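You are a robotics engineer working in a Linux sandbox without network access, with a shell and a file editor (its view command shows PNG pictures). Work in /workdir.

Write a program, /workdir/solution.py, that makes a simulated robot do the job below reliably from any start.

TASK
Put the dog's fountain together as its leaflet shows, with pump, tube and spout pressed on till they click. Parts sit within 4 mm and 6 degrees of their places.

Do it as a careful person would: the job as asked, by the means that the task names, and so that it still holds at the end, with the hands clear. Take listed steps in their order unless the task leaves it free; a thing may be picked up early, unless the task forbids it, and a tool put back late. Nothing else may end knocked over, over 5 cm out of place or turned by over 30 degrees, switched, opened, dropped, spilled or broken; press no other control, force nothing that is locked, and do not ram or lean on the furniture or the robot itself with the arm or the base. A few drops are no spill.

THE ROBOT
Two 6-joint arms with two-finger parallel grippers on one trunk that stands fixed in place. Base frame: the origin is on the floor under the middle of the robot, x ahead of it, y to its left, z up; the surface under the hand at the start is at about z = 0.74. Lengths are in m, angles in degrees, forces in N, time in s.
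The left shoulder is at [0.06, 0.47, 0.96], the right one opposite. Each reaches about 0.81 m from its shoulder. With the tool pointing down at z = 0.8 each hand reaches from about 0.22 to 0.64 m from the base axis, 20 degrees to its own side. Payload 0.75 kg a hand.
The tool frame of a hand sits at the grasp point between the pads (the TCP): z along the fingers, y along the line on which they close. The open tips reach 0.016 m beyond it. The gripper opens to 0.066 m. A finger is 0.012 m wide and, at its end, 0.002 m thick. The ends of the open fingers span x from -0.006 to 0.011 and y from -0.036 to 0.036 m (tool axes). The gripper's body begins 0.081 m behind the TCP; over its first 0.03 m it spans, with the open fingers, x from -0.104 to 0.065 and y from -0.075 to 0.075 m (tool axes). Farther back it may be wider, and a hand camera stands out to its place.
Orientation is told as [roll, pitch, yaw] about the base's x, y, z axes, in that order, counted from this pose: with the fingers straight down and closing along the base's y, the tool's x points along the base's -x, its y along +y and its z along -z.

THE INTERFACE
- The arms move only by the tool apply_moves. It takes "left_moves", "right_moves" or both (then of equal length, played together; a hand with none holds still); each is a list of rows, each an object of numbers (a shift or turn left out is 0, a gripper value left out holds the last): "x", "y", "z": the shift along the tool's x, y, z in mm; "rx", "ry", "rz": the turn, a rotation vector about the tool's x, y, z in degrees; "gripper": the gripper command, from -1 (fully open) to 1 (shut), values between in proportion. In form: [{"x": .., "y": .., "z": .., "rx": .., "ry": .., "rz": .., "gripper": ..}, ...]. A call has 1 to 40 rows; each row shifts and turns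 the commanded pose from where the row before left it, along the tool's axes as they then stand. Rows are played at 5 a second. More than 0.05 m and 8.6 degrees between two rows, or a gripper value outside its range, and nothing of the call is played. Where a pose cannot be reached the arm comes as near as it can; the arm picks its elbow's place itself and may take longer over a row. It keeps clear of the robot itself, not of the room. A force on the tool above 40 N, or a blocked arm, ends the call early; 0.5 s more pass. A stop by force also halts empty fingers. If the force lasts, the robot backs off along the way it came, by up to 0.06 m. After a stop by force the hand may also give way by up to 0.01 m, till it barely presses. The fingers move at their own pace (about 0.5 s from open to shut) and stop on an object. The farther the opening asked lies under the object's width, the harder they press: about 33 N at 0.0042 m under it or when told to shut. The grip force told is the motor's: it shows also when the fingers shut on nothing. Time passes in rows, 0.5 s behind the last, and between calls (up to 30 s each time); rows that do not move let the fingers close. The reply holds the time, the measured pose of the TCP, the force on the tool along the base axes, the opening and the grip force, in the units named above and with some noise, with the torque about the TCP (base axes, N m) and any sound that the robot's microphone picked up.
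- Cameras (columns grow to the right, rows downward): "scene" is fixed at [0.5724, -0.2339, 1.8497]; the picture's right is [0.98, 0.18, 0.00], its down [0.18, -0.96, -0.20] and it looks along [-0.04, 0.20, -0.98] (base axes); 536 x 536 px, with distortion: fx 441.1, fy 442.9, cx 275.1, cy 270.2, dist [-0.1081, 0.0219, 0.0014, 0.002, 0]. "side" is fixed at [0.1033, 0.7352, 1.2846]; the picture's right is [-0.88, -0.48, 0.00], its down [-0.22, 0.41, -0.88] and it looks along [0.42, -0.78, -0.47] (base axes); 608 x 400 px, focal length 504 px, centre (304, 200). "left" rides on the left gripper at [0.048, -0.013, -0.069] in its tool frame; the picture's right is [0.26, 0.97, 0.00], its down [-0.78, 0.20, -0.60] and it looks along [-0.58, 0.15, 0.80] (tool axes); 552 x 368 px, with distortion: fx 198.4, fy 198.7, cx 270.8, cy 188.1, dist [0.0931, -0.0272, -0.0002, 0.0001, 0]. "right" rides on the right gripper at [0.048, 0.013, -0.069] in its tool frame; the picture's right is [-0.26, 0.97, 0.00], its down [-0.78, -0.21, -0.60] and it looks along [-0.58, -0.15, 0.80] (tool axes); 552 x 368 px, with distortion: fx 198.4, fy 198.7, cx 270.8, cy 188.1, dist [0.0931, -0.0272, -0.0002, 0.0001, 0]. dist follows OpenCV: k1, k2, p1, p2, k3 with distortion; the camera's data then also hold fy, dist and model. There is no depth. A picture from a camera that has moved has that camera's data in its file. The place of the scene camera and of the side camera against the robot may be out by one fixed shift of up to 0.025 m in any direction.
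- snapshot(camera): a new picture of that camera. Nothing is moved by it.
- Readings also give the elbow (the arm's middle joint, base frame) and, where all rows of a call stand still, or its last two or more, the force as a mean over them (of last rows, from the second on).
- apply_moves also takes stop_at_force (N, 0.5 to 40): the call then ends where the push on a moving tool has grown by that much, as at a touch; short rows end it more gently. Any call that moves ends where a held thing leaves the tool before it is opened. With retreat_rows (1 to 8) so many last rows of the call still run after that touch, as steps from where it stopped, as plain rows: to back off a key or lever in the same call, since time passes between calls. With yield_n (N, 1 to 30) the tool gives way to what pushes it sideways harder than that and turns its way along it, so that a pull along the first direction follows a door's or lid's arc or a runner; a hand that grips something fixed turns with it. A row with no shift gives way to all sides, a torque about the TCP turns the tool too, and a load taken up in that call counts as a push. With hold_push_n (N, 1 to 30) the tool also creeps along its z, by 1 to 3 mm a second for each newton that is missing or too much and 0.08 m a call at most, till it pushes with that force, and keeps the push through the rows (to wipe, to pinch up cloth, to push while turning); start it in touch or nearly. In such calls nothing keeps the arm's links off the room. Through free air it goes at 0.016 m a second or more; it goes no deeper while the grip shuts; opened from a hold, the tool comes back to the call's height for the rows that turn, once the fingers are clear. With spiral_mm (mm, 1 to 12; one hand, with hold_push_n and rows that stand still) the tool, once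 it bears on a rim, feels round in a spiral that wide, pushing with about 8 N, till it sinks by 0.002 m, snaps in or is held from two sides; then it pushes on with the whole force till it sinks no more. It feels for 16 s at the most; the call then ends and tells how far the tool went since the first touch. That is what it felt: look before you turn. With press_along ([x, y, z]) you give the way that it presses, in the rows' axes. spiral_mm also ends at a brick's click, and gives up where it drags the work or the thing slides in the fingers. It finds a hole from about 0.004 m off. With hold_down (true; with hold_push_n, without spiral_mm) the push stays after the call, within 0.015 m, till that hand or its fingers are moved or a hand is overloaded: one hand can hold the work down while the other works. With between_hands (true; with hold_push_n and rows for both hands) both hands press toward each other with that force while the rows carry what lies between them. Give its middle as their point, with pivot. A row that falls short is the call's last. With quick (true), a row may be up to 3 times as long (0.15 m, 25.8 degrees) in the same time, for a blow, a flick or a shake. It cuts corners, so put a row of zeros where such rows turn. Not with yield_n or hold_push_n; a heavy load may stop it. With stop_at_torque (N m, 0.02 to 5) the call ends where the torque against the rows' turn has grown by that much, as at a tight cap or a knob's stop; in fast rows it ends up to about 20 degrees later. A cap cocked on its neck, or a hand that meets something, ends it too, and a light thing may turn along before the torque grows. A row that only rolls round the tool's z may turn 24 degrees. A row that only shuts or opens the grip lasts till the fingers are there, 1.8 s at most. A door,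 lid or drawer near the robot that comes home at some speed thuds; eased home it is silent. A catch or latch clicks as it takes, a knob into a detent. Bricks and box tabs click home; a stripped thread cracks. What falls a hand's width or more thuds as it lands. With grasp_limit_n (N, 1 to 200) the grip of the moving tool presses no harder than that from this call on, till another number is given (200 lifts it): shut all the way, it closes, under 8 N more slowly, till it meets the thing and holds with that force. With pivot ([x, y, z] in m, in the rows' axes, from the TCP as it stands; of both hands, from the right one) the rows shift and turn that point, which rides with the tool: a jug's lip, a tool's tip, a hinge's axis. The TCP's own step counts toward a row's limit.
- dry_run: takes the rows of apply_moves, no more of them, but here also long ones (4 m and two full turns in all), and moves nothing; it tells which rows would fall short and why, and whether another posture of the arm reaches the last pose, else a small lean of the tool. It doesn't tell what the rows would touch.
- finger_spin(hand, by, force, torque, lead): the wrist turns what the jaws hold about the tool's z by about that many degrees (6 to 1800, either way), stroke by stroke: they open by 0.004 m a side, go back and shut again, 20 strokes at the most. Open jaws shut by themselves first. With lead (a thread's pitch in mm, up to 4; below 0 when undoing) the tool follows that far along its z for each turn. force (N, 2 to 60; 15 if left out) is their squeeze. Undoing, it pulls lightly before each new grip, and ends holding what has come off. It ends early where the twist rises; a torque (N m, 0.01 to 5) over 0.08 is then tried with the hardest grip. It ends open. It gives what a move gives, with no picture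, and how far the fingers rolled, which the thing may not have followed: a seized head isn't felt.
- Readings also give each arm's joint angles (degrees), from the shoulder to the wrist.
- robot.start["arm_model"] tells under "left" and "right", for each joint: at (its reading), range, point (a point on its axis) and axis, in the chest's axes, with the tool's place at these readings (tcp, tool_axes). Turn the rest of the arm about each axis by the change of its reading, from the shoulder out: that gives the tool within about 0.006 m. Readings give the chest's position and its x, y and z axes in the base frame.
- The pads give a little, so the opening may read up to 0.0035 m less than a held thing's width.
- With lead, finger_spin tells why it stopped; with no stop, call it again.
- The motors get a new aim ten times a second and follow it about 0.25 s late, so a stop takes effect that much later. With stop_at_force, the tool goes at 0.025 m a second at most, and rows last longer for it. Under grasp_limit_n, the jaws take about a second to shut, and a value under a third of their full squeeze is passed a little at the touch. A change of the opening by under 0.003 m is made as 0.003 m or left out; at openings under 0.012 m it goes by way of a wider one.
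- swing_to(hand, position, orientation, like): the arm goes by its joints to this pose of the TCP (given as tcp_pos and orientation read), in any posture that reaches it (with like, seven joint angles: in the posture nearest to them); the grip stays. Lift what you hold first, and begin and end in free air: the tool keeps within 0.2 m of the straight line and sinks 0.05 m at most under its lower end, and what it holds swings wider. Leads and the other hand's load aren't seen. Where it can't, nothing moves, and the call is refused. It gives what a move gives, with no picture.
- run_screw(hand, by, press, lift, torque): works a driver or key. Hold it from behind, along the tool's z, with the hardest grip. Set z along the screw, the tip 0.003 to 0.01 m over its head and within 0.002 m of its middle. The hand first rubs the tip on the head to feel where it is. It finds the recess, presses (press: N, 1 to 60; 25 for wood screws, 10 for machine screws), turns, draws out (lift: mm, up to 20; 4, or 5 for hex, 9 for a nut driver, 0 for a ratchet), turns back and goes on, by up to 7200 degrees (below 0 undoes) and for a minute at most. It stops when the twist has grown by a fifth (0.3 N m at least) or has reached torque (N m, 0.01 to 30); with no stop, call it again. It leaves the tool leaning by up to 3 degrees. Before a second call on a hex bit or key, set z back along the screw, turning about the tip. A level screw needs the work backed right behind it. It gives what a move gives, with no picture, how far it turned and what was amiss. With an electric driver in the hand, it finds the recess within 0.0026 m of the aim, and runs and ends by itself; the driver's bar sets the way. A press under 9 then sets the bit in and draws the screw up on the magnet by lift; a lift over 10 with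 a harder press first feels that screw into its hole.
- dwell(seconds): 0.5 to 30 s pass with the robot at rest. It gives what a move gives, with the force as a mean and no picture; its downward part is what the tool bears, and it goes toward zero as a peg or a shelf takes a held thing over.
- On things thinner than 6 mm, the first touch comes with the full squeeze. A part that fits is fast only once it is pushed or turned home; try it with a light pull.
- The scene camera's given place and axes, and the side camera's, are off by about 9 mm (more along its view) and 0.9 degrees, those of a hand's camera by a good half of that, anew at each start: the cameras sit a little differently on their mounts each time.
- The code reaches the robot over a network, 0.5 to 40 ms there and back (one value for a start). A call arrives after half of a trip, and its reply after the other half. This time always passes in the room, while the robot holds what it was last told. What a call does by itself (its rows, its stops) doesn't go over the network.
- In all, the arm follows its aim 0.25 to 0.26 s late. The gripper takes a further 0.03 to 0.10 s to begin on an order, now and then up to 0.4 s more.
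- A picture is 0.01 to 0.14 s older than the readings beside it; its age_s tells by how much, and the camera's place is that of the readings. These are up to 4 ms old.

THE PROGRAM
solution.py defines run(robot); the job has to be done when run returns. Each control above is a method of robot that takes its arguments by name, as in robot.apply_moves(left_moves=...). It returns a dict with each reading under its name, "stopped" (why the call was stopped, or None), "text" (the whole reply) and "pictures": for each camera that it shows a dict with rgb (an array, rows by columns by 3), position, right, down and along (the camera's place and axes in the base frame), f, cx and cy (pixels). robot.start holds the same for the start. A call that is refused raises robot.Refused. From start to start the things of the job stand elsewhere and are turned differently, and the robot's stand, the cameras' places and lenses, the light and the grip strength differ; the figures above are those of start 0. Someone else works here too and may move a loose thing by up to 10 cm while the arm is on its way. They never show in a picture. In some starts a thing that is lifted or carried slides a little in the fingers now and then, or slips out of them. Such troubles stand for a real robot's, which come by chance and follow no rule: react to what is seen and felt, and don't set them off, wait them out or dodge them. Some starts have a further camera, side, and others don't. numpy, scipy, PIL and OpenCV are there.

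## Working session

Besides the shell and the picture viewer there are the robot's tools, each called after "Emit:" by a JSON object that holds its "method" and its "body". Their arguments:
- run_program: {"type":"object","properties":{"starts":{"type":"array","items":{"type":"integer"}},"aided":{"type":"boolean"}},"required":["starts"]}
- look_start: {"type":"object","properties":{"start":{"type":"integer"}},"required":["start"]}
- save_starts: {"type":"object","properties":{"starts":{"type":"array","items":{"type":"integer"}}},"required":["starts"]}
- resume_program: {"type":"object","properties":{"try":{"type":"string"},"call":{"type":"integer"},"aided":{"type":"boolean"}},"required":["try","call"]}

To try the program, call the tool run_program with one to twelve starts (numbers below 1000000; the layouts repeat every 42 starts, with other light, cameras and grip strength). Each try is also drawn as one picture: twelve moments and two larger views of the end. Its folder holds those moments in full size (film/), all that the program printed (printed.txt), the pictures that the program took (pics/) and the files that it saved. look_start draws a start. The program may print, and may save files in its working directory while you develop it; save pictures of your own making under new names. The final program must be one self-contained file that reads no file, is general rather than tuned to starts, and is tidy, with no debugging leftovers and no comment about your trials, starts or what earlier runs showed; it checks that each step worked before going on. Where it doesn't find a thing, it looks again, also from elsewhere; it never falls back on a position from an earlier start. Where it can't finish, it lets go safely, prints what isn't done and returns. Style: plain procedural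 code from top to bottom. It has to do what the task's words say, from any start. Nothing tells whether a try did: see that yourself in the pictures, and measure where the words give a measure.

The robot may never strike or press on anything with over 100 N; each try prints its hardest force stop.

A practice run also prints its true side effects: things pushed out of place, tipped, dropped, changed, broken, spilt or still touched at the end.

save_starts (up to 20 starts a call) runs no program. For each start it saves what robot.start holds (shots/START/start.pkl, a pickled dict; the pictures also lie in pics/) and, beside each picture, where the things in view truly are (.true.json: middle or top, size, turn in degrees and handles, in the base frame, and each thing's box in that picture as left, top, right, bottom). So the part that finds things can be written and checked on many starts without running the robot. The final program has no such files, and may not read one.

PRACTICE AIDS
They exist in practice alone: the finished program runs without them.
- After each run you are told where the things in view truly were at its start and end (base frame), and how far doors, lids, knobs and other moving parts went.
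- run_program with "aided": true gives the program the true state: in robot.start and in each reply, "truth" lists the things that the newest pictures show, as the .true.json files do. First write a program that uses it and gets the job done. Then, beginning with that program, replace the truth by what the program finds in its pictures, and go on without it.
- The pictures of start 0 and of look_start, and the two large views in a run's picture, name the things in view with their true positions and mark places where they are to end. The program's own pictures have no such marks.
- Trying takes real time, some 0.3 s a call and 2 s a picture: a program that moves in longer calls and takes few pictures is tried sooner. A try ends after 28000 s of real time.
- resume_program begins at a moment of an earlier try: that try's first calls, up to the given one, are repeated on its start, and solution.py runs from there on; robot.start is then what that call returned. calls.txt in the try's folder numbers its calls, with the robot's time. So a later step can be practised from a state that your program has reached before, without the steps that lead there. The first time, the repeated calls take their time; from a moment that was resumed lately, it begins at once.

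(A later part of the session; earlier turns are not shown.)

```bash
cd /workdir; sed -n 960,1330p solution.py
```

```text
    shown &= np.linalg.norm(points, axis=-1) < (0.38 if view.camera in HANDS else np.inf)
    return cv2.remap(view.tones, pixels.astype(np.float32), None, cv2.INTER_LINEAR, borderMode=cv2.BORDER_REPLICATE), shown


def floor_under(name, points):
    """The height on which this part would come to lie at each of the points."""
    if name in world.done or name == "basin":
        return np.full(points.shape[:-1], place_of(name)[2, 3] if name in world.done else BOARD_TOP)
    floor = np.full(points.shape[:-1], BOARD_TOP - 0.01 * SHAPES[kind_of(name)].round)
    for other, height in FLOORS.items():
        if other != name and other in world.parts and world.parts[other].base not in HANDS:
            if other == "basin" and name in FLOORS:
                height = FITTINGS[name].seats[0][2, 3]
            inside = beyond_footprint(other, place_of(other), points) < 0
            floor[inside] = np.maximum(floor[inside], place_of(other)[2, 3] + height)
    return floor


def right_colour(view, kind, pose):
    where = pixel_indices(view, project(view, apply(pose, SHAPES[kind].flesh)))
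    if view.covered[where].all():
        return True
    red, green, blue = np.median(view.rgb[where][~view.covered[where]], axis=0) / view.white
    darkest, brightest, least, most = COLOURS["lying tube" if kind == "tube" and is_askew(camera_pose(view) @ pose) else kind]
    return darkest < (red + green + blue) / 3 < brightest and least < (blue - red) / (blue + red + 1e-6) < most


def is_convincing(view, kind, fit):
    """Whether a fit is good enough for a first sight from near by. The shaded side of a lying tube matches poorly."""
    pose = camera_pose(view) @ fit.pose
    if not (is_askew(pose) and SHAPES[kind].round):
        return fit.share > 0.55 and right_colour(view, kind, fit.pose)
    least = 0.5 if kind == "tube" and abs(pose[2, 2]) < 0.12 else 0.62
    return fit.share > least and fit.extent > 75 and right_colour(view, kind, fit.pose)


def merit(fit):
    return fit.share * fit.matched ** 0.2 if fit else 0


def is_refuted(kind, pose):
    alike = np.cos((25 if SHAPES[kind].round else 2.5) * DEG)
    return any(kind == other and np.linalg.norm(middle_of(kind, pose) - middle_of(kind, wrong)) < 0.015
               and abs(pose[:3, 2] @ wrong[:3, 2]) > alike and pose[2, 2] * wrong[2, 2] > -0.5 for other, wrong in world.refuted)


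def could_rest(name, pose):
    """Whether a part could stay at this pose: it stands, lies on a floor or leans against something."""
    if not is_askew(pose) or resting(kind_of(name), pose)[0] is not pose:
        return True
    points = apply(pose, np.linspace(*np.split(SHAPES[kind_of(name)].hull, 2), 7))
    return any(distance_to(stay.kind, apply(inverse(place_of(other)), points)).min() < 8 * MM
               for other, stay in world.parts.items() if other not in (name, "board"))


def best_fit(view, name, groups, deviation):
    """The best likely fit, from one search near each group of guessed poses."""
    camera, kind = camera_pose(view), kind_of(name)
    fits = [match(view, lambda pose: shown_edges(view, name, pose), inverse(camera) @ np.array(group), spread_of(kind, group[0], deviation))
            for group in groups]
    least = 0 if view.camera not in HANDS else 55 if SHAPES[kind].round else 200
    fits = [fit for fit in fits if fit and fit.extent > least and right_colour(view, kind, fit.pose)]
    return max((fit for fit in fits if could_rest(name, camera @ fit.pose) and not is_refuted(kind, camera @ fit.pose)),
               key=merit, default=None)


def resting(kind, pose):
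    """What to expect of a loose part that is seen at this pose: its pose and the doubt about it."""
    middle = middle_of(kind, pose)
    floor = floor_under(kind, middle[None, :2])[0] if kind != "board" else BOARD_TOP
    level = 10 if SHAPES[kind].round else 0 if lost_at(kind) else 3
    if kind in ("board", "basin") or tilt_of(pose) < level * DEG and abs(floor - BOARD_TOP) < MM:
        return pose_of([pose[0, 3], pose[1, 3], BOARD_TOP], about_z(yaw_of(pose))), doubt(50, 0.3, 0.2, 20)
    for tilt in FALLEN.get(kind, ()):
        rest = lying(kind, np.r_[middle[:2], floor], tilt * DEG, np.arctan2(pose[1, 2], pose[0, 2]))
        if abs(tilt_of(pose) - tilt * DEG) < 12 * DEG and abs(middle_of(kind, rest)[2] - middle[2]) < 0.01:
            return rest @ pose_of(0, about_z(yaw_of(inverse(rest) @ pose))), doubt(50, 1.5, 2.5, 20)
    return pose, doubt(50, 7, 12, 20)


def adopt(view, name, fit):
    """Take a fit for the thing's new place. A fitted part takes the basin along, turned as little as may be."""
    pose = camera_pose(view) @ fit.pose
    if name in ("basin", *world.done) and name in world.parts:
        flip = pose_of(0, about_z(np.pi * (gap_between(pose, place_of(name))[1] > np.pi / 2)))
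        moved = pose @ flip @ inverse(place_of(name)) @ place_of("basin")
        new_stay("basin", resting("basin", moved)[0], doubt(6, 0.3, 0.2, 3))
    else:
        record(view, new_stay(name, *resting(kind_of(name), pose)), fit)
        solve()


def find_board(view):
    tones, shown = top_view(view, BOARD_TOP)
    bright = shown & (tones[..., 0] < 0.55 * np.percentile(tones[shown][:, 0], 20))
    yellow = np.clip(128 + 200 * tones[..., 1] / np.minimum(tones[..., 0], -1), 108, 255).astype(np.uint8)
    limit = cv2.threshold(yellow[bright], 0, 255, cv2.THRESH_OTSU)[0]
    beige = cv2.morphologyEx((bright & (yellow > limit)).astype(np.uint8), cv2.MORPH_OPEN, np.ones((5, 5), np.uint8))
    cover_of_board = cv2.boxFilter(beige.astype(np.float32), -1, (430, 165), borderType=cv2.BORDER_CONSTANT)
    x, y = GROUND[np.unravel_index(np.argmax(cover_of_board), beige.shape)]
    groups = [[pose_of([x, y + shift, BOARD_TOP], about_z(yaw * DEG)) for yaw in (-4, 0, 4)] for shift in (-0.04, 0, 0.04)]
    fit = best_fit(view, "board", groups, doubt(15, 12, 0.1, 2))
    if fit and fit.share > 0.2:
        adopt(view, "board", fit)
        return fit


def rim_contrast(channel):
    """How much bluer it is just inside than just outside of the basin's outline, in the best of all turns."""
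    patch = GROUND[:151, :151] - GROUND[75, 75]
    outlines = [beyond_footprint("basin", pose_of(0, about_z(yaw * DEG)), patch) for yaw in range(0, 180, 8)]
    return np.max([cv2.filter2D(channel, -1, -np.sign(outline) * (np.abs(outline) < 0.012)) for outline in outlines], axis=0)


def blob_contrast(channel, radius):
    """How much a round patch stands out from all sides; an edge counts for little."""
    along_x, along_y = np.gradient(cv2.GaussianBlur(channel, (0, 0), 0.7 * radius / 0.002))
    (xx, xy), yy = np.gradient(along_x), np.gradient(along_y, axis=1)
    return -(xx + yy) - 0.7 * np.hypot(xx - yy, 2 * xy)


def peaks_of(contrast, allowed, radius, count):
    """The places of the highest peaks, on or near the board."""
    peaks = contrast >= cv2.dilate(contrast, np.ones((int(radius / 0.002) + 5,) * 2, np.uint8))
    peaks &= allowed & (beyond_footprint("board", place_of("board"), GROUND) < 0.08)
    return list(GROUND[peaks][np.argsort(-contrast[peaks])[:count]])


def likely_places(view, name):
    """Places where something stands out as this part would. From far off, all other parts' places are left out;
    from near by, only the small ones'. At first, all parts are expected on the board."""
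    free = beyond_footprint("board", place_of("board"), GROUND) < (1 if view.camera in HANDS or world.overview else 0.03)
    for other, stay in world.parts.items():
        solid = stay.kind == kind_of(name) or stay.base is None and (view.camera == "scene" or other not in FLOORS)
        if solid and other not in (name, "board", "peg", "basin" * (name in world.done)) and tilt_of(stay.pose) < 30 * DEG:
            free &= beyond_footprint(stay.kind, place_of(other), GROUND) > 4 * MM
    for tone, radius, height in SPOTS[kind_of(name)]:
        tones, shown = top_view(view, floor_under(name, GROUND) + height)
        channel = tones @ tone.astype(np.float32)
        contrast = rim_contrast(np.clip(channel, 0, 25) * shown) if name == "basin" else blob_contrast(channel, radius)
        yield from peaks_of(contrast, free & shown, radius, 3 if name == "basin" else 6)


def lying_tubes(view):
    """Poses at which an even bar of the tube's size stands out from both sides and from beyond its ends."""
    floor = floor_under("tube", GROUND)
    tones, shown = top_view(view, floor + 0.008)
    tones *= [1, 1.5, 1.5]
    contrasts = []
    for heading in HEADINGS[:18]:
        axes = about_z(heading)[:2, :2]
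        box = np.all(np.abs((GROUND[:13, :13] - GROUND[6, 6]) @ axes) < [0.011, 0.004], axis=-1)
        means = cv2.filter2D(tones, -1, box / box.sum())

        def difference(*offsets):
            first, second = (np.roll(means, np.round(axes @ offset / 2).astype(int), (0, 1)) for offset in offsets)
            return np.sqrt(cv2.transform((first - second) ** 2, np.ones((1, 3)))) ** 0.5

        sides = [np.minimum(difference((x, 0), (x, -13)), difference((x, 0), (x, 13))) for x in (-23, 0, 23)]
        ends = [difference((x, 0), (2.2 * x, 0)) for x in (-23, 23)]
        uneven = np.hypot(difference((0, 0), (-23, 0)), difference((0, 0), (23, 0)))
        contrasts.append((sum(sides + ends) - np.max(sides + ends, axis=0)) / 4 - 0.35 * uneven)
    for place in peaks_of(np.max(contrasts, axis=0), shown, 0.02, 8):
        cell = tuple(np.round((place - GROUND[0, 0]) / 0.002).astype(int))
        yield lying("tube", np.r_[place, floor[cell]], 90 * DEG, HEADINGS[np.argmax([contrast[cell] for contrast in contrasts])])


def lowered(kind, pose, ray, props):
    """The pose of a large part, moved along a ray till it bears on the board or on any of these points."""
    for _ in range(3):
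        local = apply(inverse(pose), props)
        lift = local[beyond_footprint(kind, np.eye(4), local) < 0, 2].max(initial=BOARD_TOP - apply(pose, SHAPES[kind].hull)[:, 2].min())
        pose = shifted(pose, ray * lift / ray[2])
    return pose


def leaning_poses(view, name, point):
    """How a large part may lean on other things, with its collar in line with a point; also if the tube is in the collar."""
    ray = camera_pose(view)[:3, 3] - point
    for passed in ("board", "tube")[:1 + (beyond_footprint("basin", place_of("basin"), point) < -0.04)]:
        props = np.concatenate([corners_of(other) for other in world.parts if other not in (name, "board", passed)])
        for side in np.arange(0, 360, 90) * DEG:
            turns = [[about_z(yaw + side) @ about_x(tilt * DEG) @ about_z(-side) for tilt in range(0, 55, 5)] for yaw in HEADINGS[:18]]
            yield [min((lowered(name, pose_of(point, axes) @ pose_of([0, 0, -0.02]), ray, props) for axes in tilts),
                       key=lambda pose: pose[2, 3] - 0.012 * tilt_of(pose)) for tilts in turns]


def change_in(view):
    """How much a picture of the scene camera differs from that of the last survey."""
    now, before = (top_view(each, BOARD_TOP + 0.02)[0] for each in (view, world.overview or view))
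    return np.minimum(np.linalg.norm(cv2.GaussianBlur(now - before, (0, 0), 1.5), axis=-1), 30)


def changed_places(view):
    return peaks_of(blob_contrast(change_in(view), 0.03), top_view(view, BOARD_TOP + 0.02)[1], 0.05, 2)


def collars(view, name):
    """Where the scene camera shows a new spot, light or dark, near the place where a large part was lost."""
    tones, shown = top_view(view, floor_under(name, GROUND) + 0.02)
    near = shown & (np.linalg.norm(GROUND - lost_at(name)[0], axis=-1) < 0.15)
    novelty = cv2.blur(change_in(view), (21, 21)) ** 2
    return [place for sign in (1, -1) for place in peaks_of(novelty * blob_contrast(sign * tones[..., 0], 0.01), near, 0.01, 5)]


def cover_large_edges(view):
    """Leave out the edges of the large things: two of them side by side look like the tube."""
    covered = view.covered.astype(np.uint8)
    for name in FLOORS.keys() & world.parts.keys():
        pose = inverse(camera_pose(view)) @ place_of(name)
        edges, gap = shown_edges(view, name, pose), 0.018 if name == "board" else 0.003
        lines = np.linspace(edges[:, 0] - gap * edges[:, 1], edges[:, 0] + gap * edges[:, 1], 15)
        covered[pixel_indices(view, project(view, apply(pose, lines)))] = 1
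    view.covered = cv2.dilate(covered, np.ones((7, 7), np.uint8)) > 0
    view.slopes.clear()


def find_askew(view, name, points):
    """The best fits of a part that has fallen over near one of the points: on a floor, and against something."""
    kind = kind_of(name)
    if not SHAPES[kind].round:
        places = np.array(collars(view, name) if view.camera == "scene" else points[:5, :2]).reshape(-1, 2)
        groups = [group for point in np.c_[places, floor_under(name, places) + 0.02] for group in leaning_poses(view, name, point)]
        return [best_fit(view, name, groups, doubt(5, 4, 4, 4))]
    fallen, propped = ([[lying(kind, point, tilt * DEG, heading) for heading in HEADINGS[::2]] for point in points[:7] for tilt in tilts]
                       for tilts in (FALLEN[kind], PROPPED[kind]))
    if kind == "tube":
        fallen = fallen[:1] + [[pose] for pose in lying_tubes(view)]
        cover_large_edges(view)
    return [best_fit(view, name, fallen, doubt(7, 1.5, 1.5, 6)), best_fit(view, name, propped, doubt(8, 6, 7, 6))]


def find(view, name, hints=()):
    """Search the whole picture for a part: upright, and from near by also in its seat or fallen over.
    A large part that was lost shows from far off how it leans."""
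    kind, near = kind_of(name), view.camera in HANDS
    form, places = SHAPES[kind], np.array([*hints, *likely_places(view, name)]).reshape(-1, 2)
    points = np.c_[places, floor_under(name, places)]
    yaws = [0] if form.round else np.arange(0, 180, 12) * DEG
    groups = [[pose_of(point, about_z(yaw)) for yaw in yaws] for point in points]
    if near and name in ORDER and name not in world.done and FITTINGS[kind].mate in ("basin", *world.done):
        groups += [[place_of("basin") @ seat] for seat in free_seats(name)]
    fit = best_fit(view, name, groups, doubt(8 if kind == "basin" else 6, 3, 0.5, 0.01 if form.round else 4))
    telling = near or not form.round and lost_at(name)
    if telling and name not in ("basin", *world.done) and not (fit and fit.share > 0.75):
        for askew in find_askew(view, name, points):
            if merit(askew) > 1.08 * merit(fit) and is_convincing(view, kind, askew):
                fit = askew
    if fit and (is_convincing(view, kind, fit) if near else fit.share > 0.45):
        adopt(view, name, fit)
        return fit


# ---------------------------------------------------------------- getting about

def held_by(hand):
    return next((name for name, stay in world.parts.items() if stay.base == hand), None)


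def safe_height(hand):
    """The height of the TCP from which hand and load pass over everything."""
    load = held_by(hand)
    top = max([BOARD_TOP + SHAPES["tube"].height] + [corners_of(name)[:, 2].max() for name in world.parts if name != load])
    hang = tool_pose(hand)[2, 3] - corners_of(load)[:, 2].min() if load else 0
    return top + max(hang, TIP) + 0.03


def rise(hand):
    now = tool_pose(hand)
    if now[2, 3] < safe_height(hand) - 8 * MM:
        glide(hand, raised(now, safe_height(hand) - now[2, 3]), 0.02)


def travel(hand, goal):
    """Up, across with the joints turning evenly, and down to the goal."""
    rise(hand)
    if world.arms[hand].adrift:
        anchor(hand)
    first, last = tool_pose(hand), within_reach(hand, raised(goal, max(0, safe_height(hand) - goal[2, 3])))
    start, end = world.arms[hand].q, joints_for(hand, last)
    count = int(max(gap_between(first, last)[0] / 0.035, np.abs(end - start).max() / (6 * DEG))) + 1
    poses = []
    for share in np.arange(1, count + 1) / count:
        pose = tool_pose(hand, start + share * (end - start))
        poses.append(within_reach(hand, raised(pose, first[2, 3] + share * (last[2, 3] - first[2, 3]) - pose[2, 3])))
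    follow(hand, poses)
    if last[2, 3] > goal[2, 3]:
        glide(hand, goal, 0.02)


def park(hand):
    """Out of the way of the other arm and of the scene camera."""
    heading = np.sign(SHOULDER[hand][1]) * 25 * DEG
    pose = pose_of(SHOULDER[hand] + about_z(heading) @ [0.25, 0, 0.02], hand_axes(heading))
    if gap_between(tool_pose(hand), pose)[0] > 0.06:
        travel(hand, pose)


def take_turn(hand):
    park(HANDS[1 - HANDS.index(hand)])


def viewpoint(hand, point, spin, lean, distance):
    """A pose from which the hand's camera sees a point clear of the fingers."""
    axes = hand_axes(bearing(hand, point) + spin * DEG, lean * DEG)
    pose = pose_of(point - axes @ (distance * unit(np.array([-0.22, 0, 1])) + mount(hand)[:3, 3]), axes)
    return within_reach(hand, raised(pose, max(0, safe_height(hand) + 0.01 - pose[2, 3])))


def distance_from(hand, point):
    return np.linalg.norm(np.asarray(point)[..., :2] - SHOULDER[hand][:2], axis=-1)


# ---------------------------------------------------------------- planning

def goes_on(mate, seat, entries, home, grip, width, reach, relay, clicks=False, sides=(0,)):
    """How a part goes onto its mate, all in mm: the height of its foot above the basin's, the heights above
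    that at which it enters something and under which it is in, the height and width at which it is held,
    how far beyond the arm's easy reach it can be fitted, and the cost of setting it down on the way."""
    return SimpleNamespace(mate=mate, seats=[pose_of([x * MM, 0, seat * MM]) for x in sides], entries=np.array(entries) * MM,
                           home=home * MM, grip=grip * MM, width=width * MM, reach=reach * MM, relay=relay, clicks=clicks)


FITTINGS = {"pump": goes_on("basin", 6, [4], 3.3, 19, 39.8, 65, 1.5, clicks=True),
            "ring": goes_on("pump", 11, [25], 6, 15, 57.6, 65, 1.5),
            "tube": goes_on("pump", 36, [10], 4.5, 42, 16, 115, 5, clicks=True),
            "tray": goes_on("tube", 46, [66, 29], 6, 19, 29.5, 115, 3),
            "filter": goes_on("tray", 50.4, [3.5], 2.5, 13.5, 52, 115, 1.5, sides=(-56, 56)),
            "plate": goes_on("tube", 68, [44, 7], 4.5, 22, 31.5, 125, 3),
            "cap": goes_on("tube", 102, [10], 5, 20, 41.5, 125, 1.5, clicks=True)}
ORDER = ("pump", "ring", "tube", "tray", "first filter", "second filter", "plate", "cap")
EASY_REACH = 0.58
MIDDLE = np.array([0.42, 0])                         # of the ground that both hands reach
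HAND_BOXES = (((-27, 27), (-80, 80), (-99, -71)), ((40, 67), (-30, 30), (-88, -61)),
              ((-125, -45), (-35, 35), (-140, -92)), ((-40, 40), (-40, 40), (-200, -110)))
HAND_BODY = np.concatenate([np.stack(np.meshgrid(*[np.linspace(low, high, (high - low) // 18 + 2) for low, high in box]), -1).reshape(-1, 3)
                            for box in HAND_BOXES]) * MM
HEADINGS = np.arange(0, 360, 10) * DEG


def opening_for(name):
    """How wide the jaws open round a thing; less if it lies, as it may then be close to something."""
    if name == "basin":
        return 0.035
    return min(OPEN, FITTINGS[kind_of(name)].width + (0.01 if tilt_of(place_of(name)) > 45 * DEG else 0.018))


def hand_points(width):
    corners = finger_corners(width)
    rings = np.concatenate([corners, (corners + np.roll(corners, 1, axis=2)) / 2], axis=2)
    return np.concatenate([np.linspace(rings[:, :-1], rings[:, 1:], 4, endpoint=False).reshape(-1, 3), HAND_BODY])


def layout(name, pose):
    """Where everything is if this thing is at that pose."""
    carried = {other: pose @ stay.pose for other, stay in world.parts.items() if stay.base == name}
    places = {**{other: place_of(other) for other in world.parts}, **carried, name: pose}
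    return {**places, "corners": places["basin"]}


def clearance(tools, width, places):
    """The least gap between the hand at each of these poses and the things in their places."""
    points = np.einsum("nij,pj->npi", tools[:, :3, :3], hand_points(width)) + tools[:, None, :3, 3]
    gaps = points[..., 2] - (BOARD_TOP - 0.01)
    for name, pose in places.items():
        form, local = SHAPES[kind_of(name)], apply(inverse(pose), points)
        near = (np.abs(local[..., 0]) < form.half[0] + 0.015) & (np.abs(local[..., 1]) < form.half[1] + 0.015)
        near &= local[..., 2] < form.height + 0.015
        gaps[near] = np.minimum(gaps[near], distance_to(kind_of(name), local[near]))
    return gaps.min(1)
```

```bash
cd /workdir; sed -n 1330,1760p solution.py
```

```text
def effort(hand, tools, slack=0.0):
    """How awkward these poses are for an arm, which must also be able to come to them from above."""
    lean, q = np.arccos(np.clip(-tools[..., 2, 2], -1, 1)) / DEG, joints_for(hand, tools) / DEG
    straightness = np.interp(stretch(hand, tools), [0.55, 0.562, 0.575, REACH], [0, 0.1, 0.45, 3])   # it makes the arm's aim unsteady
    costs = straightness + (lean / 30) ** 2 + (q[..., 5] / 110) ** 2 + (q[..., 3] / 50) ** 2
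    able = (lean < 58 + 1000 * slack) & reachable(hand, tools, slack) & reachable(hand, raised(tools, 0.05), slack)
    return np.where(able, costs, np.inf)


def pose_costs(hand, tools, width, places, slack=0.0, lifts=(0,)):
    """The cost of each of these poses of the hand, among things in their places. Slack eases the margins;
    the hand must also be clear when it is lifted by so much."""
    costs, gaps = effort(hand, tools, slack), np.full(tools.shape[:-2], RIM)
    for pose in world.shunned:
        likeness = np.sum(tools[..., :3, :3] * pose[:3, :3], axis=(-2, -1)) - 3
        costs += 4 * np.exp(3 * likeness) * (np.linalg.norm(tools[..., :3, 3] - pose[:3, 3], axis=-1) < 0.02)
    for lift in lifts:
        if (able := np.isfinite(costs)).any():
            gaps[able] = np.minimum(gaps[able], clearance(raised(tools[able], lift), width, places))
            costs[gaps < 1.5 * MM - slack / 2] = np.inf
    return costs + (np.maximum(0, 9 * MM - gaps) / (4 * MM)) ** 2


def straddles(tools, width):
    """Whether the basin's wall would come between the fingertips."""
    tips = np.array([(tools @ [0, side * width / 2, TIP, 1])[..., :3] for side in (-1, 1)])
    inside = beyond_footprint("basin", place_of("basin"), tips) < -2 * MM
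    return (inside[0] != inside[1]) & (tips[..., 2].min(0) < BOARD_TOP + SHAPES["basin"].height)


def grasp_costs(hand, name, pose, grasps, slack=0.0):
    """The cost of each way to hold a thing at this pose; a grasp is the tool's pose in the thing's frame."""
    tools, width = pose @ grasps, opening_for(name)
    costs = pose_costs(hand, tools, width, layout(name, pose), slack, (0, 0.01, 0.025) if is_askew(pose) else (0,))
    return costs if name == "basin" else np.where(straddles(tools, width), np.inf, costs)


def grasp_at(point, heading, lean):
    return pose_of(point, hand_axes(heading, lean)) @ pose_of(-PINCH)


def grasps_of(name, pose):
    """By heading and manner. The jaws close across the part's axis; one that has fallen over may be taken
    from any side, at other heights and by the very tips. The camera must not look straight down the tube."""
    kind = kind_of(name)
    leans, heights, depths = np.arange(-20, 56, 5), [FITTINGS[kind].grip], [0]
    if is_askew(pose):
        leans, depths = np.arange(-180, 180, 5), [0, -5.5 * MM]
        heights += {"tube": [0.012, 0.027, 0.054, 0.064], "cap": [0.015], "filter": [0.007]}.get(kind, [])
    if kind == "tube":
        leans = leans[np.abs(wrap(leans + 30, 180)) >= 20]
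    manners = [grasp_at([0, 0, height], 0, lean * DEG) @ pose_of([0, 0, depth]) for lean in leans for height in heights for depth in depths]
    return np.array([pose_of(0, about_z(heading)) for heading in HEADINGS])[:, None] @ manners


def cheapest(plans):
    return min((plan for plan in plans if plan and np.isfinite(plan.cost)), key=lambda plan: plan.cost, default=None)


def plan_move(name, source, targets, slack=0.0):
    """The easiest way to take a part from one pose to any of some others in one hand, or None."""
    grasps, plans = grasps_of(name, source), []
    for hand in HANDS:
        taking = grasp_costs(hand, name, source, grasps, slack)
        manners = np.isfinite(taking).any(0)
        for target in targets if manners.any() else []:
            giving = grasp_costs(hand, name, target, grasps[:, manners])
            giving = giving.min(0) if SHAPES[kind_of(name)].round else np.minimum(giving, np.roll(giving, len(HEADINGS) // 2, 0))
            costs = taking[:, manners] + giving
            best = np.unravel_index(np.argmin(costs), costs.shape)
            plans.append(SimpleNamespace(hand=hand, grasp=grasps[:, manners][best], target=target, cost=costs[best]))
    return cheapest(plans)


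def free_seats(name):
    taken = [world.parts[other].pose for other in world.done if kind_of(other) == kind_of(name)]
    return [seat for seat in FITTINGS[kind_of(name)].seats if all(gap_between(seat, pose)[0] > 0.03 for pose in taken)]


def plan_fitting(name, source):
    """The easiest way from a pose into a free seat, or None."""
    return plan_move(name, source, [place_of("basin") @ seat for seat in free_seats(name)])


def plan_release(hand, name, targets):
    """The easiest way to hold the part in a hand at one of these poses or their like turns, or None."""
    turns = np.array([pose_of(0, about_z(yaw)) for yaw in (HEADINGS if SHAPES[kind_of(name)].round else (0, np.pi))])
    places, plans = layout(name, place_of(name)), []
    del places[name]
    for target in targets:
        costs = pose_costs(hand, target @ turns @ inverse(world.parts[name].pose), opening_for(name), places, 6 * MM)
        plans.append(SimpleNamespace(target=target @ turns[np.argmin(costs)], cost=costs.min()))
    return cheapest(plans)


def room_at(name, places, yaw):
    """The gap that an upright thing would leave to all others at each of these places."""
    form = SHAPES[kind_of(name)]
    gaps = np.full(places.shape[:-1], 0.1)
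    for other, stay in world.parts.items():
        if other not in (name, "board") and stay.base is None:
            offsets = corners_of(other)[:, :2] - places[..., None, :]
            gaps = np.minimum(gaps, beyond_footprint(kind_of(name), pose_of(0, about_z(yaw)), offsets).min(-1))
            gaps = np.minimum(gaps, beyond_footprint(stay.kind, stay.pose, places) - form.half.min())
    return gaps


def strain(distance, kind):
    """A rough cost of working on a part at this distance from the shoulder."""
    share = np.maximum(distance - EASY_REACH, 0) / FITTINGS[kind].reach
    return 3 * share ** 2 + 40 * np.maximum(share - 1, 0)


def free_places(name, aside=False):
    """Poses on the board where a part could stand on its way to the basin, or out of the way; the handiest first."""
    kind, source, places = kind_of(name), place_of(name), GROUND[::8, ::8].reshape(-1, 2)
    form = SHAPES[kind]
    places = places[beyond_footprint("board", place_of("board"), places) < -min(form.half[0] + 0.015, 0.05)]
    first = min(HANDS, key=lambda hand: distance_from(hand, source[:3, 3]))
    basin = place_of("basin")[:3, 3]
    rough = np.min([strain(distance_from(hand, places), "pump") + strain(distance_from(hand, basin), kind) for hand in HANDS], axis=0)
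    if aside:
        rough = np.where(np.linalg.norm(places - MIDDLE, axis=1) < 0.22, np.inf, 0)
    rough += strain(distance_from(first, places), "cap") + np.linalg.norm(places - source[:2, 3], axis=1)
    choices = []
    for yaw in [0] if form.round else np.arange(0, 180, 20) * DEG:
        room = room_at(name, places, yaw)
        costs = np.where(room > 0.012, rough + (np.maximum(0, 0.06 - room) / 0.03) ** 2, np.inf)
        for _ in range(6 if form.round else 1):
            best = np.argmin(costs)
            choices.append((costs[best], pose_of([*places[best], BOARD_TOP], about_z(yaw))))
            costs[np.linalg.norm(places - places[best], axis=1) < 0.04] = np.inf
    return [spot for cost, spot in sorted(choices, key=lambda choice: choice[0]) if np.isfinite(cost)]


def plan_relay(name, direct_cost):
    """The easiest way to a free place from which the part is then much easier to fit, or None."""
    plans = []
    for spot in free_places(name):
        if (plan := plan_move(name, place_of(name), [spot])) and (onward := plan_fitting(name, spot)):
            plan.cost += onward.cost
            if onward.cost < direct_cost - 3 and plan.cost < direct_cost + 2:
                plans.append(plan)
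    return cheapest(plans)


def plan_clearing():
    """A small part that takes up the ground between the arms, and a way to put it aside; else two Nones."""
    away = {name: np.linalg.norm(place_of(name)[:2, 3] - MIDDLE) for name in ORDER
            if name not in world.done and SHAPES[kind_of(name)].round and name != "tube"}
    for name in sorted(away, key=away.get):
        if away[name] < 0.2 and (plan := plan_move(name, place_of(name), free_places(name, aside=True))):
            return name, plan
    return None, None


def askew_places(name):
    """Sets of poses at the free places: upright, then leaning ever more. A tube that does not stand, lies."""
    kind, spots = kind_of(name), free_places(name)
    yield spots
    for tilt in () if not SHAPES[kind].round else (90,) if kind == "tube" else (15, 30, 45, 60, 75, 90, 100, 145, 180):
        yield [lying(kind, spot[:3, 3], tilt * DEG, heading) for spot in spots[:3] for heading in HEADINGS[::3]]


def plan_righting(name, slack):
    """The way to a free place that leaves a fallen part the most upright, or else best placed for that."""
    kind, source = kind_of(name), place_of(name)
    if not any(np.isfinite(grasp_costs(hand, name, source, grasps_of(name, source), slack)).any() for hand in HANDS):
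        return None
    for spots in askew_places(name):
        if spots and tilt_of(spots[0]) > max(tilt_of(source) - 20 * DEG, 80 * DEG):
            tilt = tilt_of(spots[0]) - (90 if kind == "tube" else 60) * DEG
            onward = [plan_move(name, spot, [lying(kind, np.r_[spot[:2, 3], BOARD_TOP], tilt, 0)]) for spot in spots]
            spots = [spot for spot, plan in zip(spots, onward) if plan and plan.cost < cheapest(onward).cost + 3]
        if plan := plan_move(name, source, spots, slack):
            return plan
    return None


def plan_stroke(hand):
    """Poses of the shut fingers that draw the high side of a wedged ring outward from within, or None."""
    ring = place_of("ring")
    frame = pose_of(place_of("pump")[:3, 3], about_z(np.arctan2(-ring[1, 2], -ring[0, 2])))
    edge = apply(inverse(frame) @ ring, 0.0215 * unit(ring[2, :3] * [1, 1, 0]) + [0, 0, 0.022]) / MM
    over_nipple = [(x, 0, 43 + (11 - x) / 3) for x in np.arange(11, edge[0] - 11, -4)[::-1]]
    way = apply(frame, MM * np.array(over_nipple + [(11.5, 0, 36), (15, 0, 35), (18.5, 0, 34.5), (22, 0, 34), (22, 0, 34)]))
    tools = np.array([pose_of(way[-1], frame[:3, :3] @ about_y(aside * DEG) @ hand_axes(heading * DEG, lean * DEG))
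                      for heading in (-100, -90, -80, 80, 90, 100) for lean in range(-30, 31, 5) for aside in range(-20, 21, 10)])
    tools = tools @ pose_of(-FINGERTIPS)
    places = {name: place_of(name) for name in world.parts if name not in ("ring", "pump")}
    costs = pose_costs(hand, tools, 0, places) + (tools[:, :3, 2] @ frame[:3, 0] / 0.2) ** 2
    return [shifted(tools[np.argmin(costs)], point - way[-1]) for point in way] if np.isfinite(costs.min()) else None


def basin_costs(places, yaw, names):
    """A rough cost of fitting these parts with the basin at each of the places."""
    total = (np.maximum(0, 0.04 - room_at("basin", places, yaw)) / 0.035) ** 2
    for name in names:
        kind, source = kind_of(name), place_of(name)[:3, 3]
        for seat in FITTINGS[kind].seats:
            away = {hand: distance_from(hand, places + (about_z(yaw) @ seat[:3, 3])[:2]) for hand in HANDS}
            ways = [strain(np.maximum(away[hand], distance_from(hand, source)), kind) for hand in HANDS]
            ways += [strain(away[hand], kind) + FITTINGS[kind].relay for hand in HANDS]
            total += np.min(ways, axis=0) / len(FITTINGS[kind].seats)
    return total


def basin_grasps():
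    """Pinches of the basin's wall."""
    x, y = SHAPES["basin"].half - 2 * MM
    walls = [([along, side * y, 0.062], 0) for side in (-1, 1) for along in (-0.05, 0, 0.05)]
    walls += [([side * x, along, 0.062], 90) for side in (-1, 1) for along in (-0.03, 0, 0.03)]
    return np.array([grasp_at(point, (heading + flip) * DEG, lean * DEG)
                     for point, heading in walls for flip in (0, 180) for lean in (-10, 0, 10, 20, 30)])


def plan_shift(names, gain):
    """A slide of the basin to where these parts are easier to fit, if one is worth that much; else None."""
    now = place_of("basin")
    shifts = np.stack(np.meshgrid(*[np.arange(-0.2, 0.201, 0.01)] * 2), -1).reshape(-1, 2)
    shifts = shifts[beyond_footprint("board", place_of("board"), now[:2, 3] + shifts) < -0.04]
    present = basin_costs(now[None, :2, 3], yaw_of(now), names)[0]
    least_room = min(0.012, room_at("basin", now[None, :2, 3], yaw_of(now))[0] - MM)
    choices = []
    for swing in np.arange(-45, 46, 15) * DEG:
        costs = basin_costs(now[:2, 3] + shifts, yaw_of(now) + swing, names) + 3 * np.linalg.norm(shifts, axis=1) + 0.7 * abs(swing)
        free = np.flatnonzero(costs < present - gain)
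        for share in np.linspace(1, 0.1, 10):
            room = room_at("basin", now[:2, 3] + share * shifts[free], yaw_of(now) + share * swing)
            free = free[room > (0.012 if share == 1 else least_room)]
        choices += [(costs[i], pose_of(now[:3, 3] + [*shifts[i], 0], about_z(swing) @ now[:3, :3])) for i in free]
    grasps = basin_grasps()
    off_middle = np.abs(grasps @ np.r_[PINCH, 1])[:, :2].min(1)
    taking = {hand: grasp_costs(hand, "basin", now, grasps) + off_middle / 0.05 for hand in HANDS}
    for _, target in sorted(choices, key=lambda choice: choice[0])[:150]:
        plans = []
        for hand in HANDS:
            if len(able := np.flatnonzero(np.isfinite(taking[hand]))):
                costs = taking[hand][able] + grasp_costs(hand, "basin", target, grasps[able])
                plans.append(SimpleNamespace(hand=hand, grasp=grasps[able[np.argmin(costs)]], target=target, cost=costs.min()))
        if plan := cheapest(plans):
            return plan
    return None


# ---------------------------------------------------------------- looking

# How a part may have moved since it was last seen: if loose; if in a hand or on the basin; at any time in a hand.
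SHIFTS = [doubt(8, 1, 1, 4)]
SLIPS = [doubt(1, 1, 1, 11), doubt(1, 3, 9, 3), doubt(1, 9, 3, 3), doubt(4, 8, 12, 5)]
CREEP = np.r_[np.array([0.25, 0.15, 2.5]) * MM, np.array([0.5, 1.5, 1.5]) * DEG]
# A ring that has caught on the pump: its tilt, and how far its middle is then beside and above the pump's foot.
WEDGES = np.array([(8, 1.1, 24), (12, 1.3, 27.5), (17, 2.2, 29.5), (22, 3.7, 30), (29, 6, 30.5),
                   (36, 8.6, 30), (45, 15, 29.5), (54, 20, 29)]) * [DEG, MM, MM]


def picture(camera):
    """Pictures lag behind the readings, so the arms come to rest first."""
    take_readings(world.robot.dwell(seconds=0.5))
    reply = world.robot.snapshot(camera=camera)
    listen(reply)
    return view_from(camera, reply["pictures"][camera])


def is_expected(fit):
    return fit is not None and fit.surprise < 25


def resting_stay(name):
    """The stay that changes when this part is moved: a fitted part goes with the basin."""
    return world.parts["basin" if name in world.done else name]


def lose(name):
    """Forget where a part is, but not where it was."""
    world.losses.insert(0, (name, middle_of(kind_of(name), place_of(name))[:2]))
    del world.parts[name]


def refute(name):
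    """What was taken for this part is something else."""
    world.refuted.append((kind_of(name), place_of(name)))
    lose(name)


def loosen(stay, deviation):
    """Allow for a thing having shifted by about so much since it was last seen."""
    pose = stay.pose
    if stay.base is None:
        pose, at_rest = resting(stay.kind, pose)
        deviation = np.r_[deviation[:2], at_rest[2:5], deviation[5]]
    loosened = new_stay(stay.name, pose, deviation, stay.base)
    loosened.seen = stay.seen
    return loosened


def worth(fit):
    """How well a fit matches, less for its being far from what was expected."""
    return fit.share - max(fit.surprise - 8, 0) / 100 if is_expected(fit) else 0


def sight_moved(view, name):
    """Look for a thing where it should be. If it is in a hand or fits poorly there, see whether it has moved."""
    fit, mover = sight(view, name), resting_stay(name)
    held = mover.base in HANDS
    for deviation in SHIFTS if mover.base is None else SLIPS:
        if held or worth(fit) < 0.65:
            before = dict(world.parts), list(world.stays), world.spread
            loosen(mover, deviation)
            if worth(other := sight(view, name)) > worth(fit) + 0.05 and (other.share > 0.55 or not held):
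                fit = other
            else:
                world.parts, world.stays, world.spread = before
    return fit


def look(hand, *wanted, fingers=False):
    """Learn from all that a hand's camera shows. Returns whether it shows the wanted things."""
    view = picture(hand)
    if fingers:
        sight_fingers(view)
    eye, missing = camera_pose(view)[:3, 3], set(wanted)
    names = [name for name in PARTS if name in world.parts and world.parts[name].base in (None, "basin", hand)]
    for name in sorted(names, key=lambda name: np.linalg.norm(place_of(name)[:3, 3] - eye) ** 2 / SHAPES[kind_of(name)].half[0]):
        before, stay = dict(world.parts), world.parts[name]
        fit = sight_moved(view, name) if name in wanted else sight(view, name)
        if is_expected(fit) and fit.matched > 15 and (stay.seen or stay.base or is_convincing(view, stay.kind, fit)):
            record(view, world.parts[name], fit)
            resting_stay(name).seen = True
            missing.discard(name)
            if fingers or name in wanted:
                solve(2)
        else:
            world.parts = before
    solve(2)
    for name in missing:
        resting_stay(name).seen = False
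    return not missing


def look_for_wedge(hand):
    """Whether the ring is seen to have caught on the pump; if so, its place is taken from the picture."""
    world.parts.pop("ring", None)
    look(hand)
    view, pump, seat = picture(hand), place_of("pump"), place_of("basin") @ FITTINGS["ring"].seats[0]
    leaning = [pose_of([beside, 0, above], about_y(tilt)) @ pose_of([0, 0, -0.011]) for tilt, beside, above in WEDGES]
    groups = [[pump @ pose_of(0, about_z(heading)) @ pose for heading in HEADINGS[::2]] for pose in leaning]
    fit = best_fit(view, "ring", groups + [[seat]], doubt(1, 1.2, 2, 3))
    if fit and fit.share > 0.55 and (pose := camera_pose(view) @ fit.pose)[2, 3] > seat[2, 3] + 2.2 * MM:
        record(view, new_stay("ring", pose, doubt(2, 2, 3, 2)), fit)
        world.parts["ring"].seen = True
    return "ring" in world.parts


def look_at(hand, name, spin=0, lean=15, distance=0.24, **options):
    take_turn(hand)
    travel(hand, viewpoint(hand, middle_of(kind_of(name), place_of(name)), spin, lean, distance))
    return look(hand, name, **options)


def nearest_hand(place):
    return min(HANDS, key=lambda hand: distance_from(hand, place))


def fountain_top():
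    """The large part by which the fountain shows from above."""
    return next((name for name in ("plate", "tray") if name in world.done), "basin")


def loose_parts():
    """The fountain as far as it is built, and the parts that are not yet fitted."""
    return [fountain_top()] + [name for name in PARTS[1:] if name not in world.done]


def behind_arms(view, point):
    """Whether an arm is in the way of the camera's view of a point."""
    joints = np.array([[*links(hand, arm.q)[2][1:4], tool_pose(hand)[:3, 3]] for hand, arm in world.arms.items()])
    bones = np.linspace(joints[:, :-1], joints[:, 1:], 10).reshape(-1, 3)
    return np.linalg.norm(np.linspace(camera_pose(view)[:3, 3], point, 60)[:, None] - bones, axis=-1).min() < 0.07


def overlook():
    """With both arms out of the way, bring the loose parts' places up to date from the scene camera."""
    for hand in HANDS:
        park(hand)
    view = picture("scene")
    if "board" not in world.parts and not find_board(view):
        raise Trouble("the board is not in sight")
    gone = [name for name in loose_parts() if name not in world.parts or not is_expected(sight(view, name))]
    former = {name: world.parts.pop(name) for name in gone if name != fountain_top() and name in world.parts}
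    for name in gone:
        unclear = name in former and (is_askew(former[name].pose) or behind_arms(view, former[name].pose[:3, 3]))
        if unclear or not find(view, name) and name in former:
            world.parts[name] = former[name]
            former[name].seen = False
    return view


def sweep(name, overview):
    """Search for a part with the hands' cameras, from ever other sides: at the likely places, then all along the board."""
    places = lost_at(name)[:2]
    places += changed_places(overview) if world.overview else []
    places += [place_of("basin")[:2, 3]] * 3 if "basin" in world.parts else []
    places += list(likely_places(overview, name))[:3]
    places += [apply(place_of("board"), [x, y, 0])[:2] for y in (0.3, 0.1, -0.1, -0.3) for x in (-0.08, 0.08)]
    for place in places:
        hand = nearest_hand(place)
        take_turn(hand)
        travel(hand, viewpoint(hand, np.r_[place, BOARD_TOP], next(world.spins), -3, 0.26 if SHAPES[kind_of(name)].round else 0.33))
        if find(picture(hand), name, [place]):
            return True
    return False


def verify(name):
    """Whether a part has been seen from near by where it is taken to be, or can be seen there now."""
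    if name not in world.parts:
        return False
    hand = nearest_hand(place_of(name)[:3, 3])
    angles = ((70, -5), (-60, 0), (130, -5), (-130, -5), (0, -10)) if is_askew(place_of(name)) else ((0, 15), (40, 25))
    return resting_stay(name).seen or any(look_at(hand, name, spin, lean) for spin, lean in angles)


def locate(name, overview):
    """Whether a part can be made sure of: where it is taken to be, at the next likeliest places, or after a search."""
    for count in range(9):
        if verify(name):
            return True
        refuted = name in world.parts and name != fountain_top()
```

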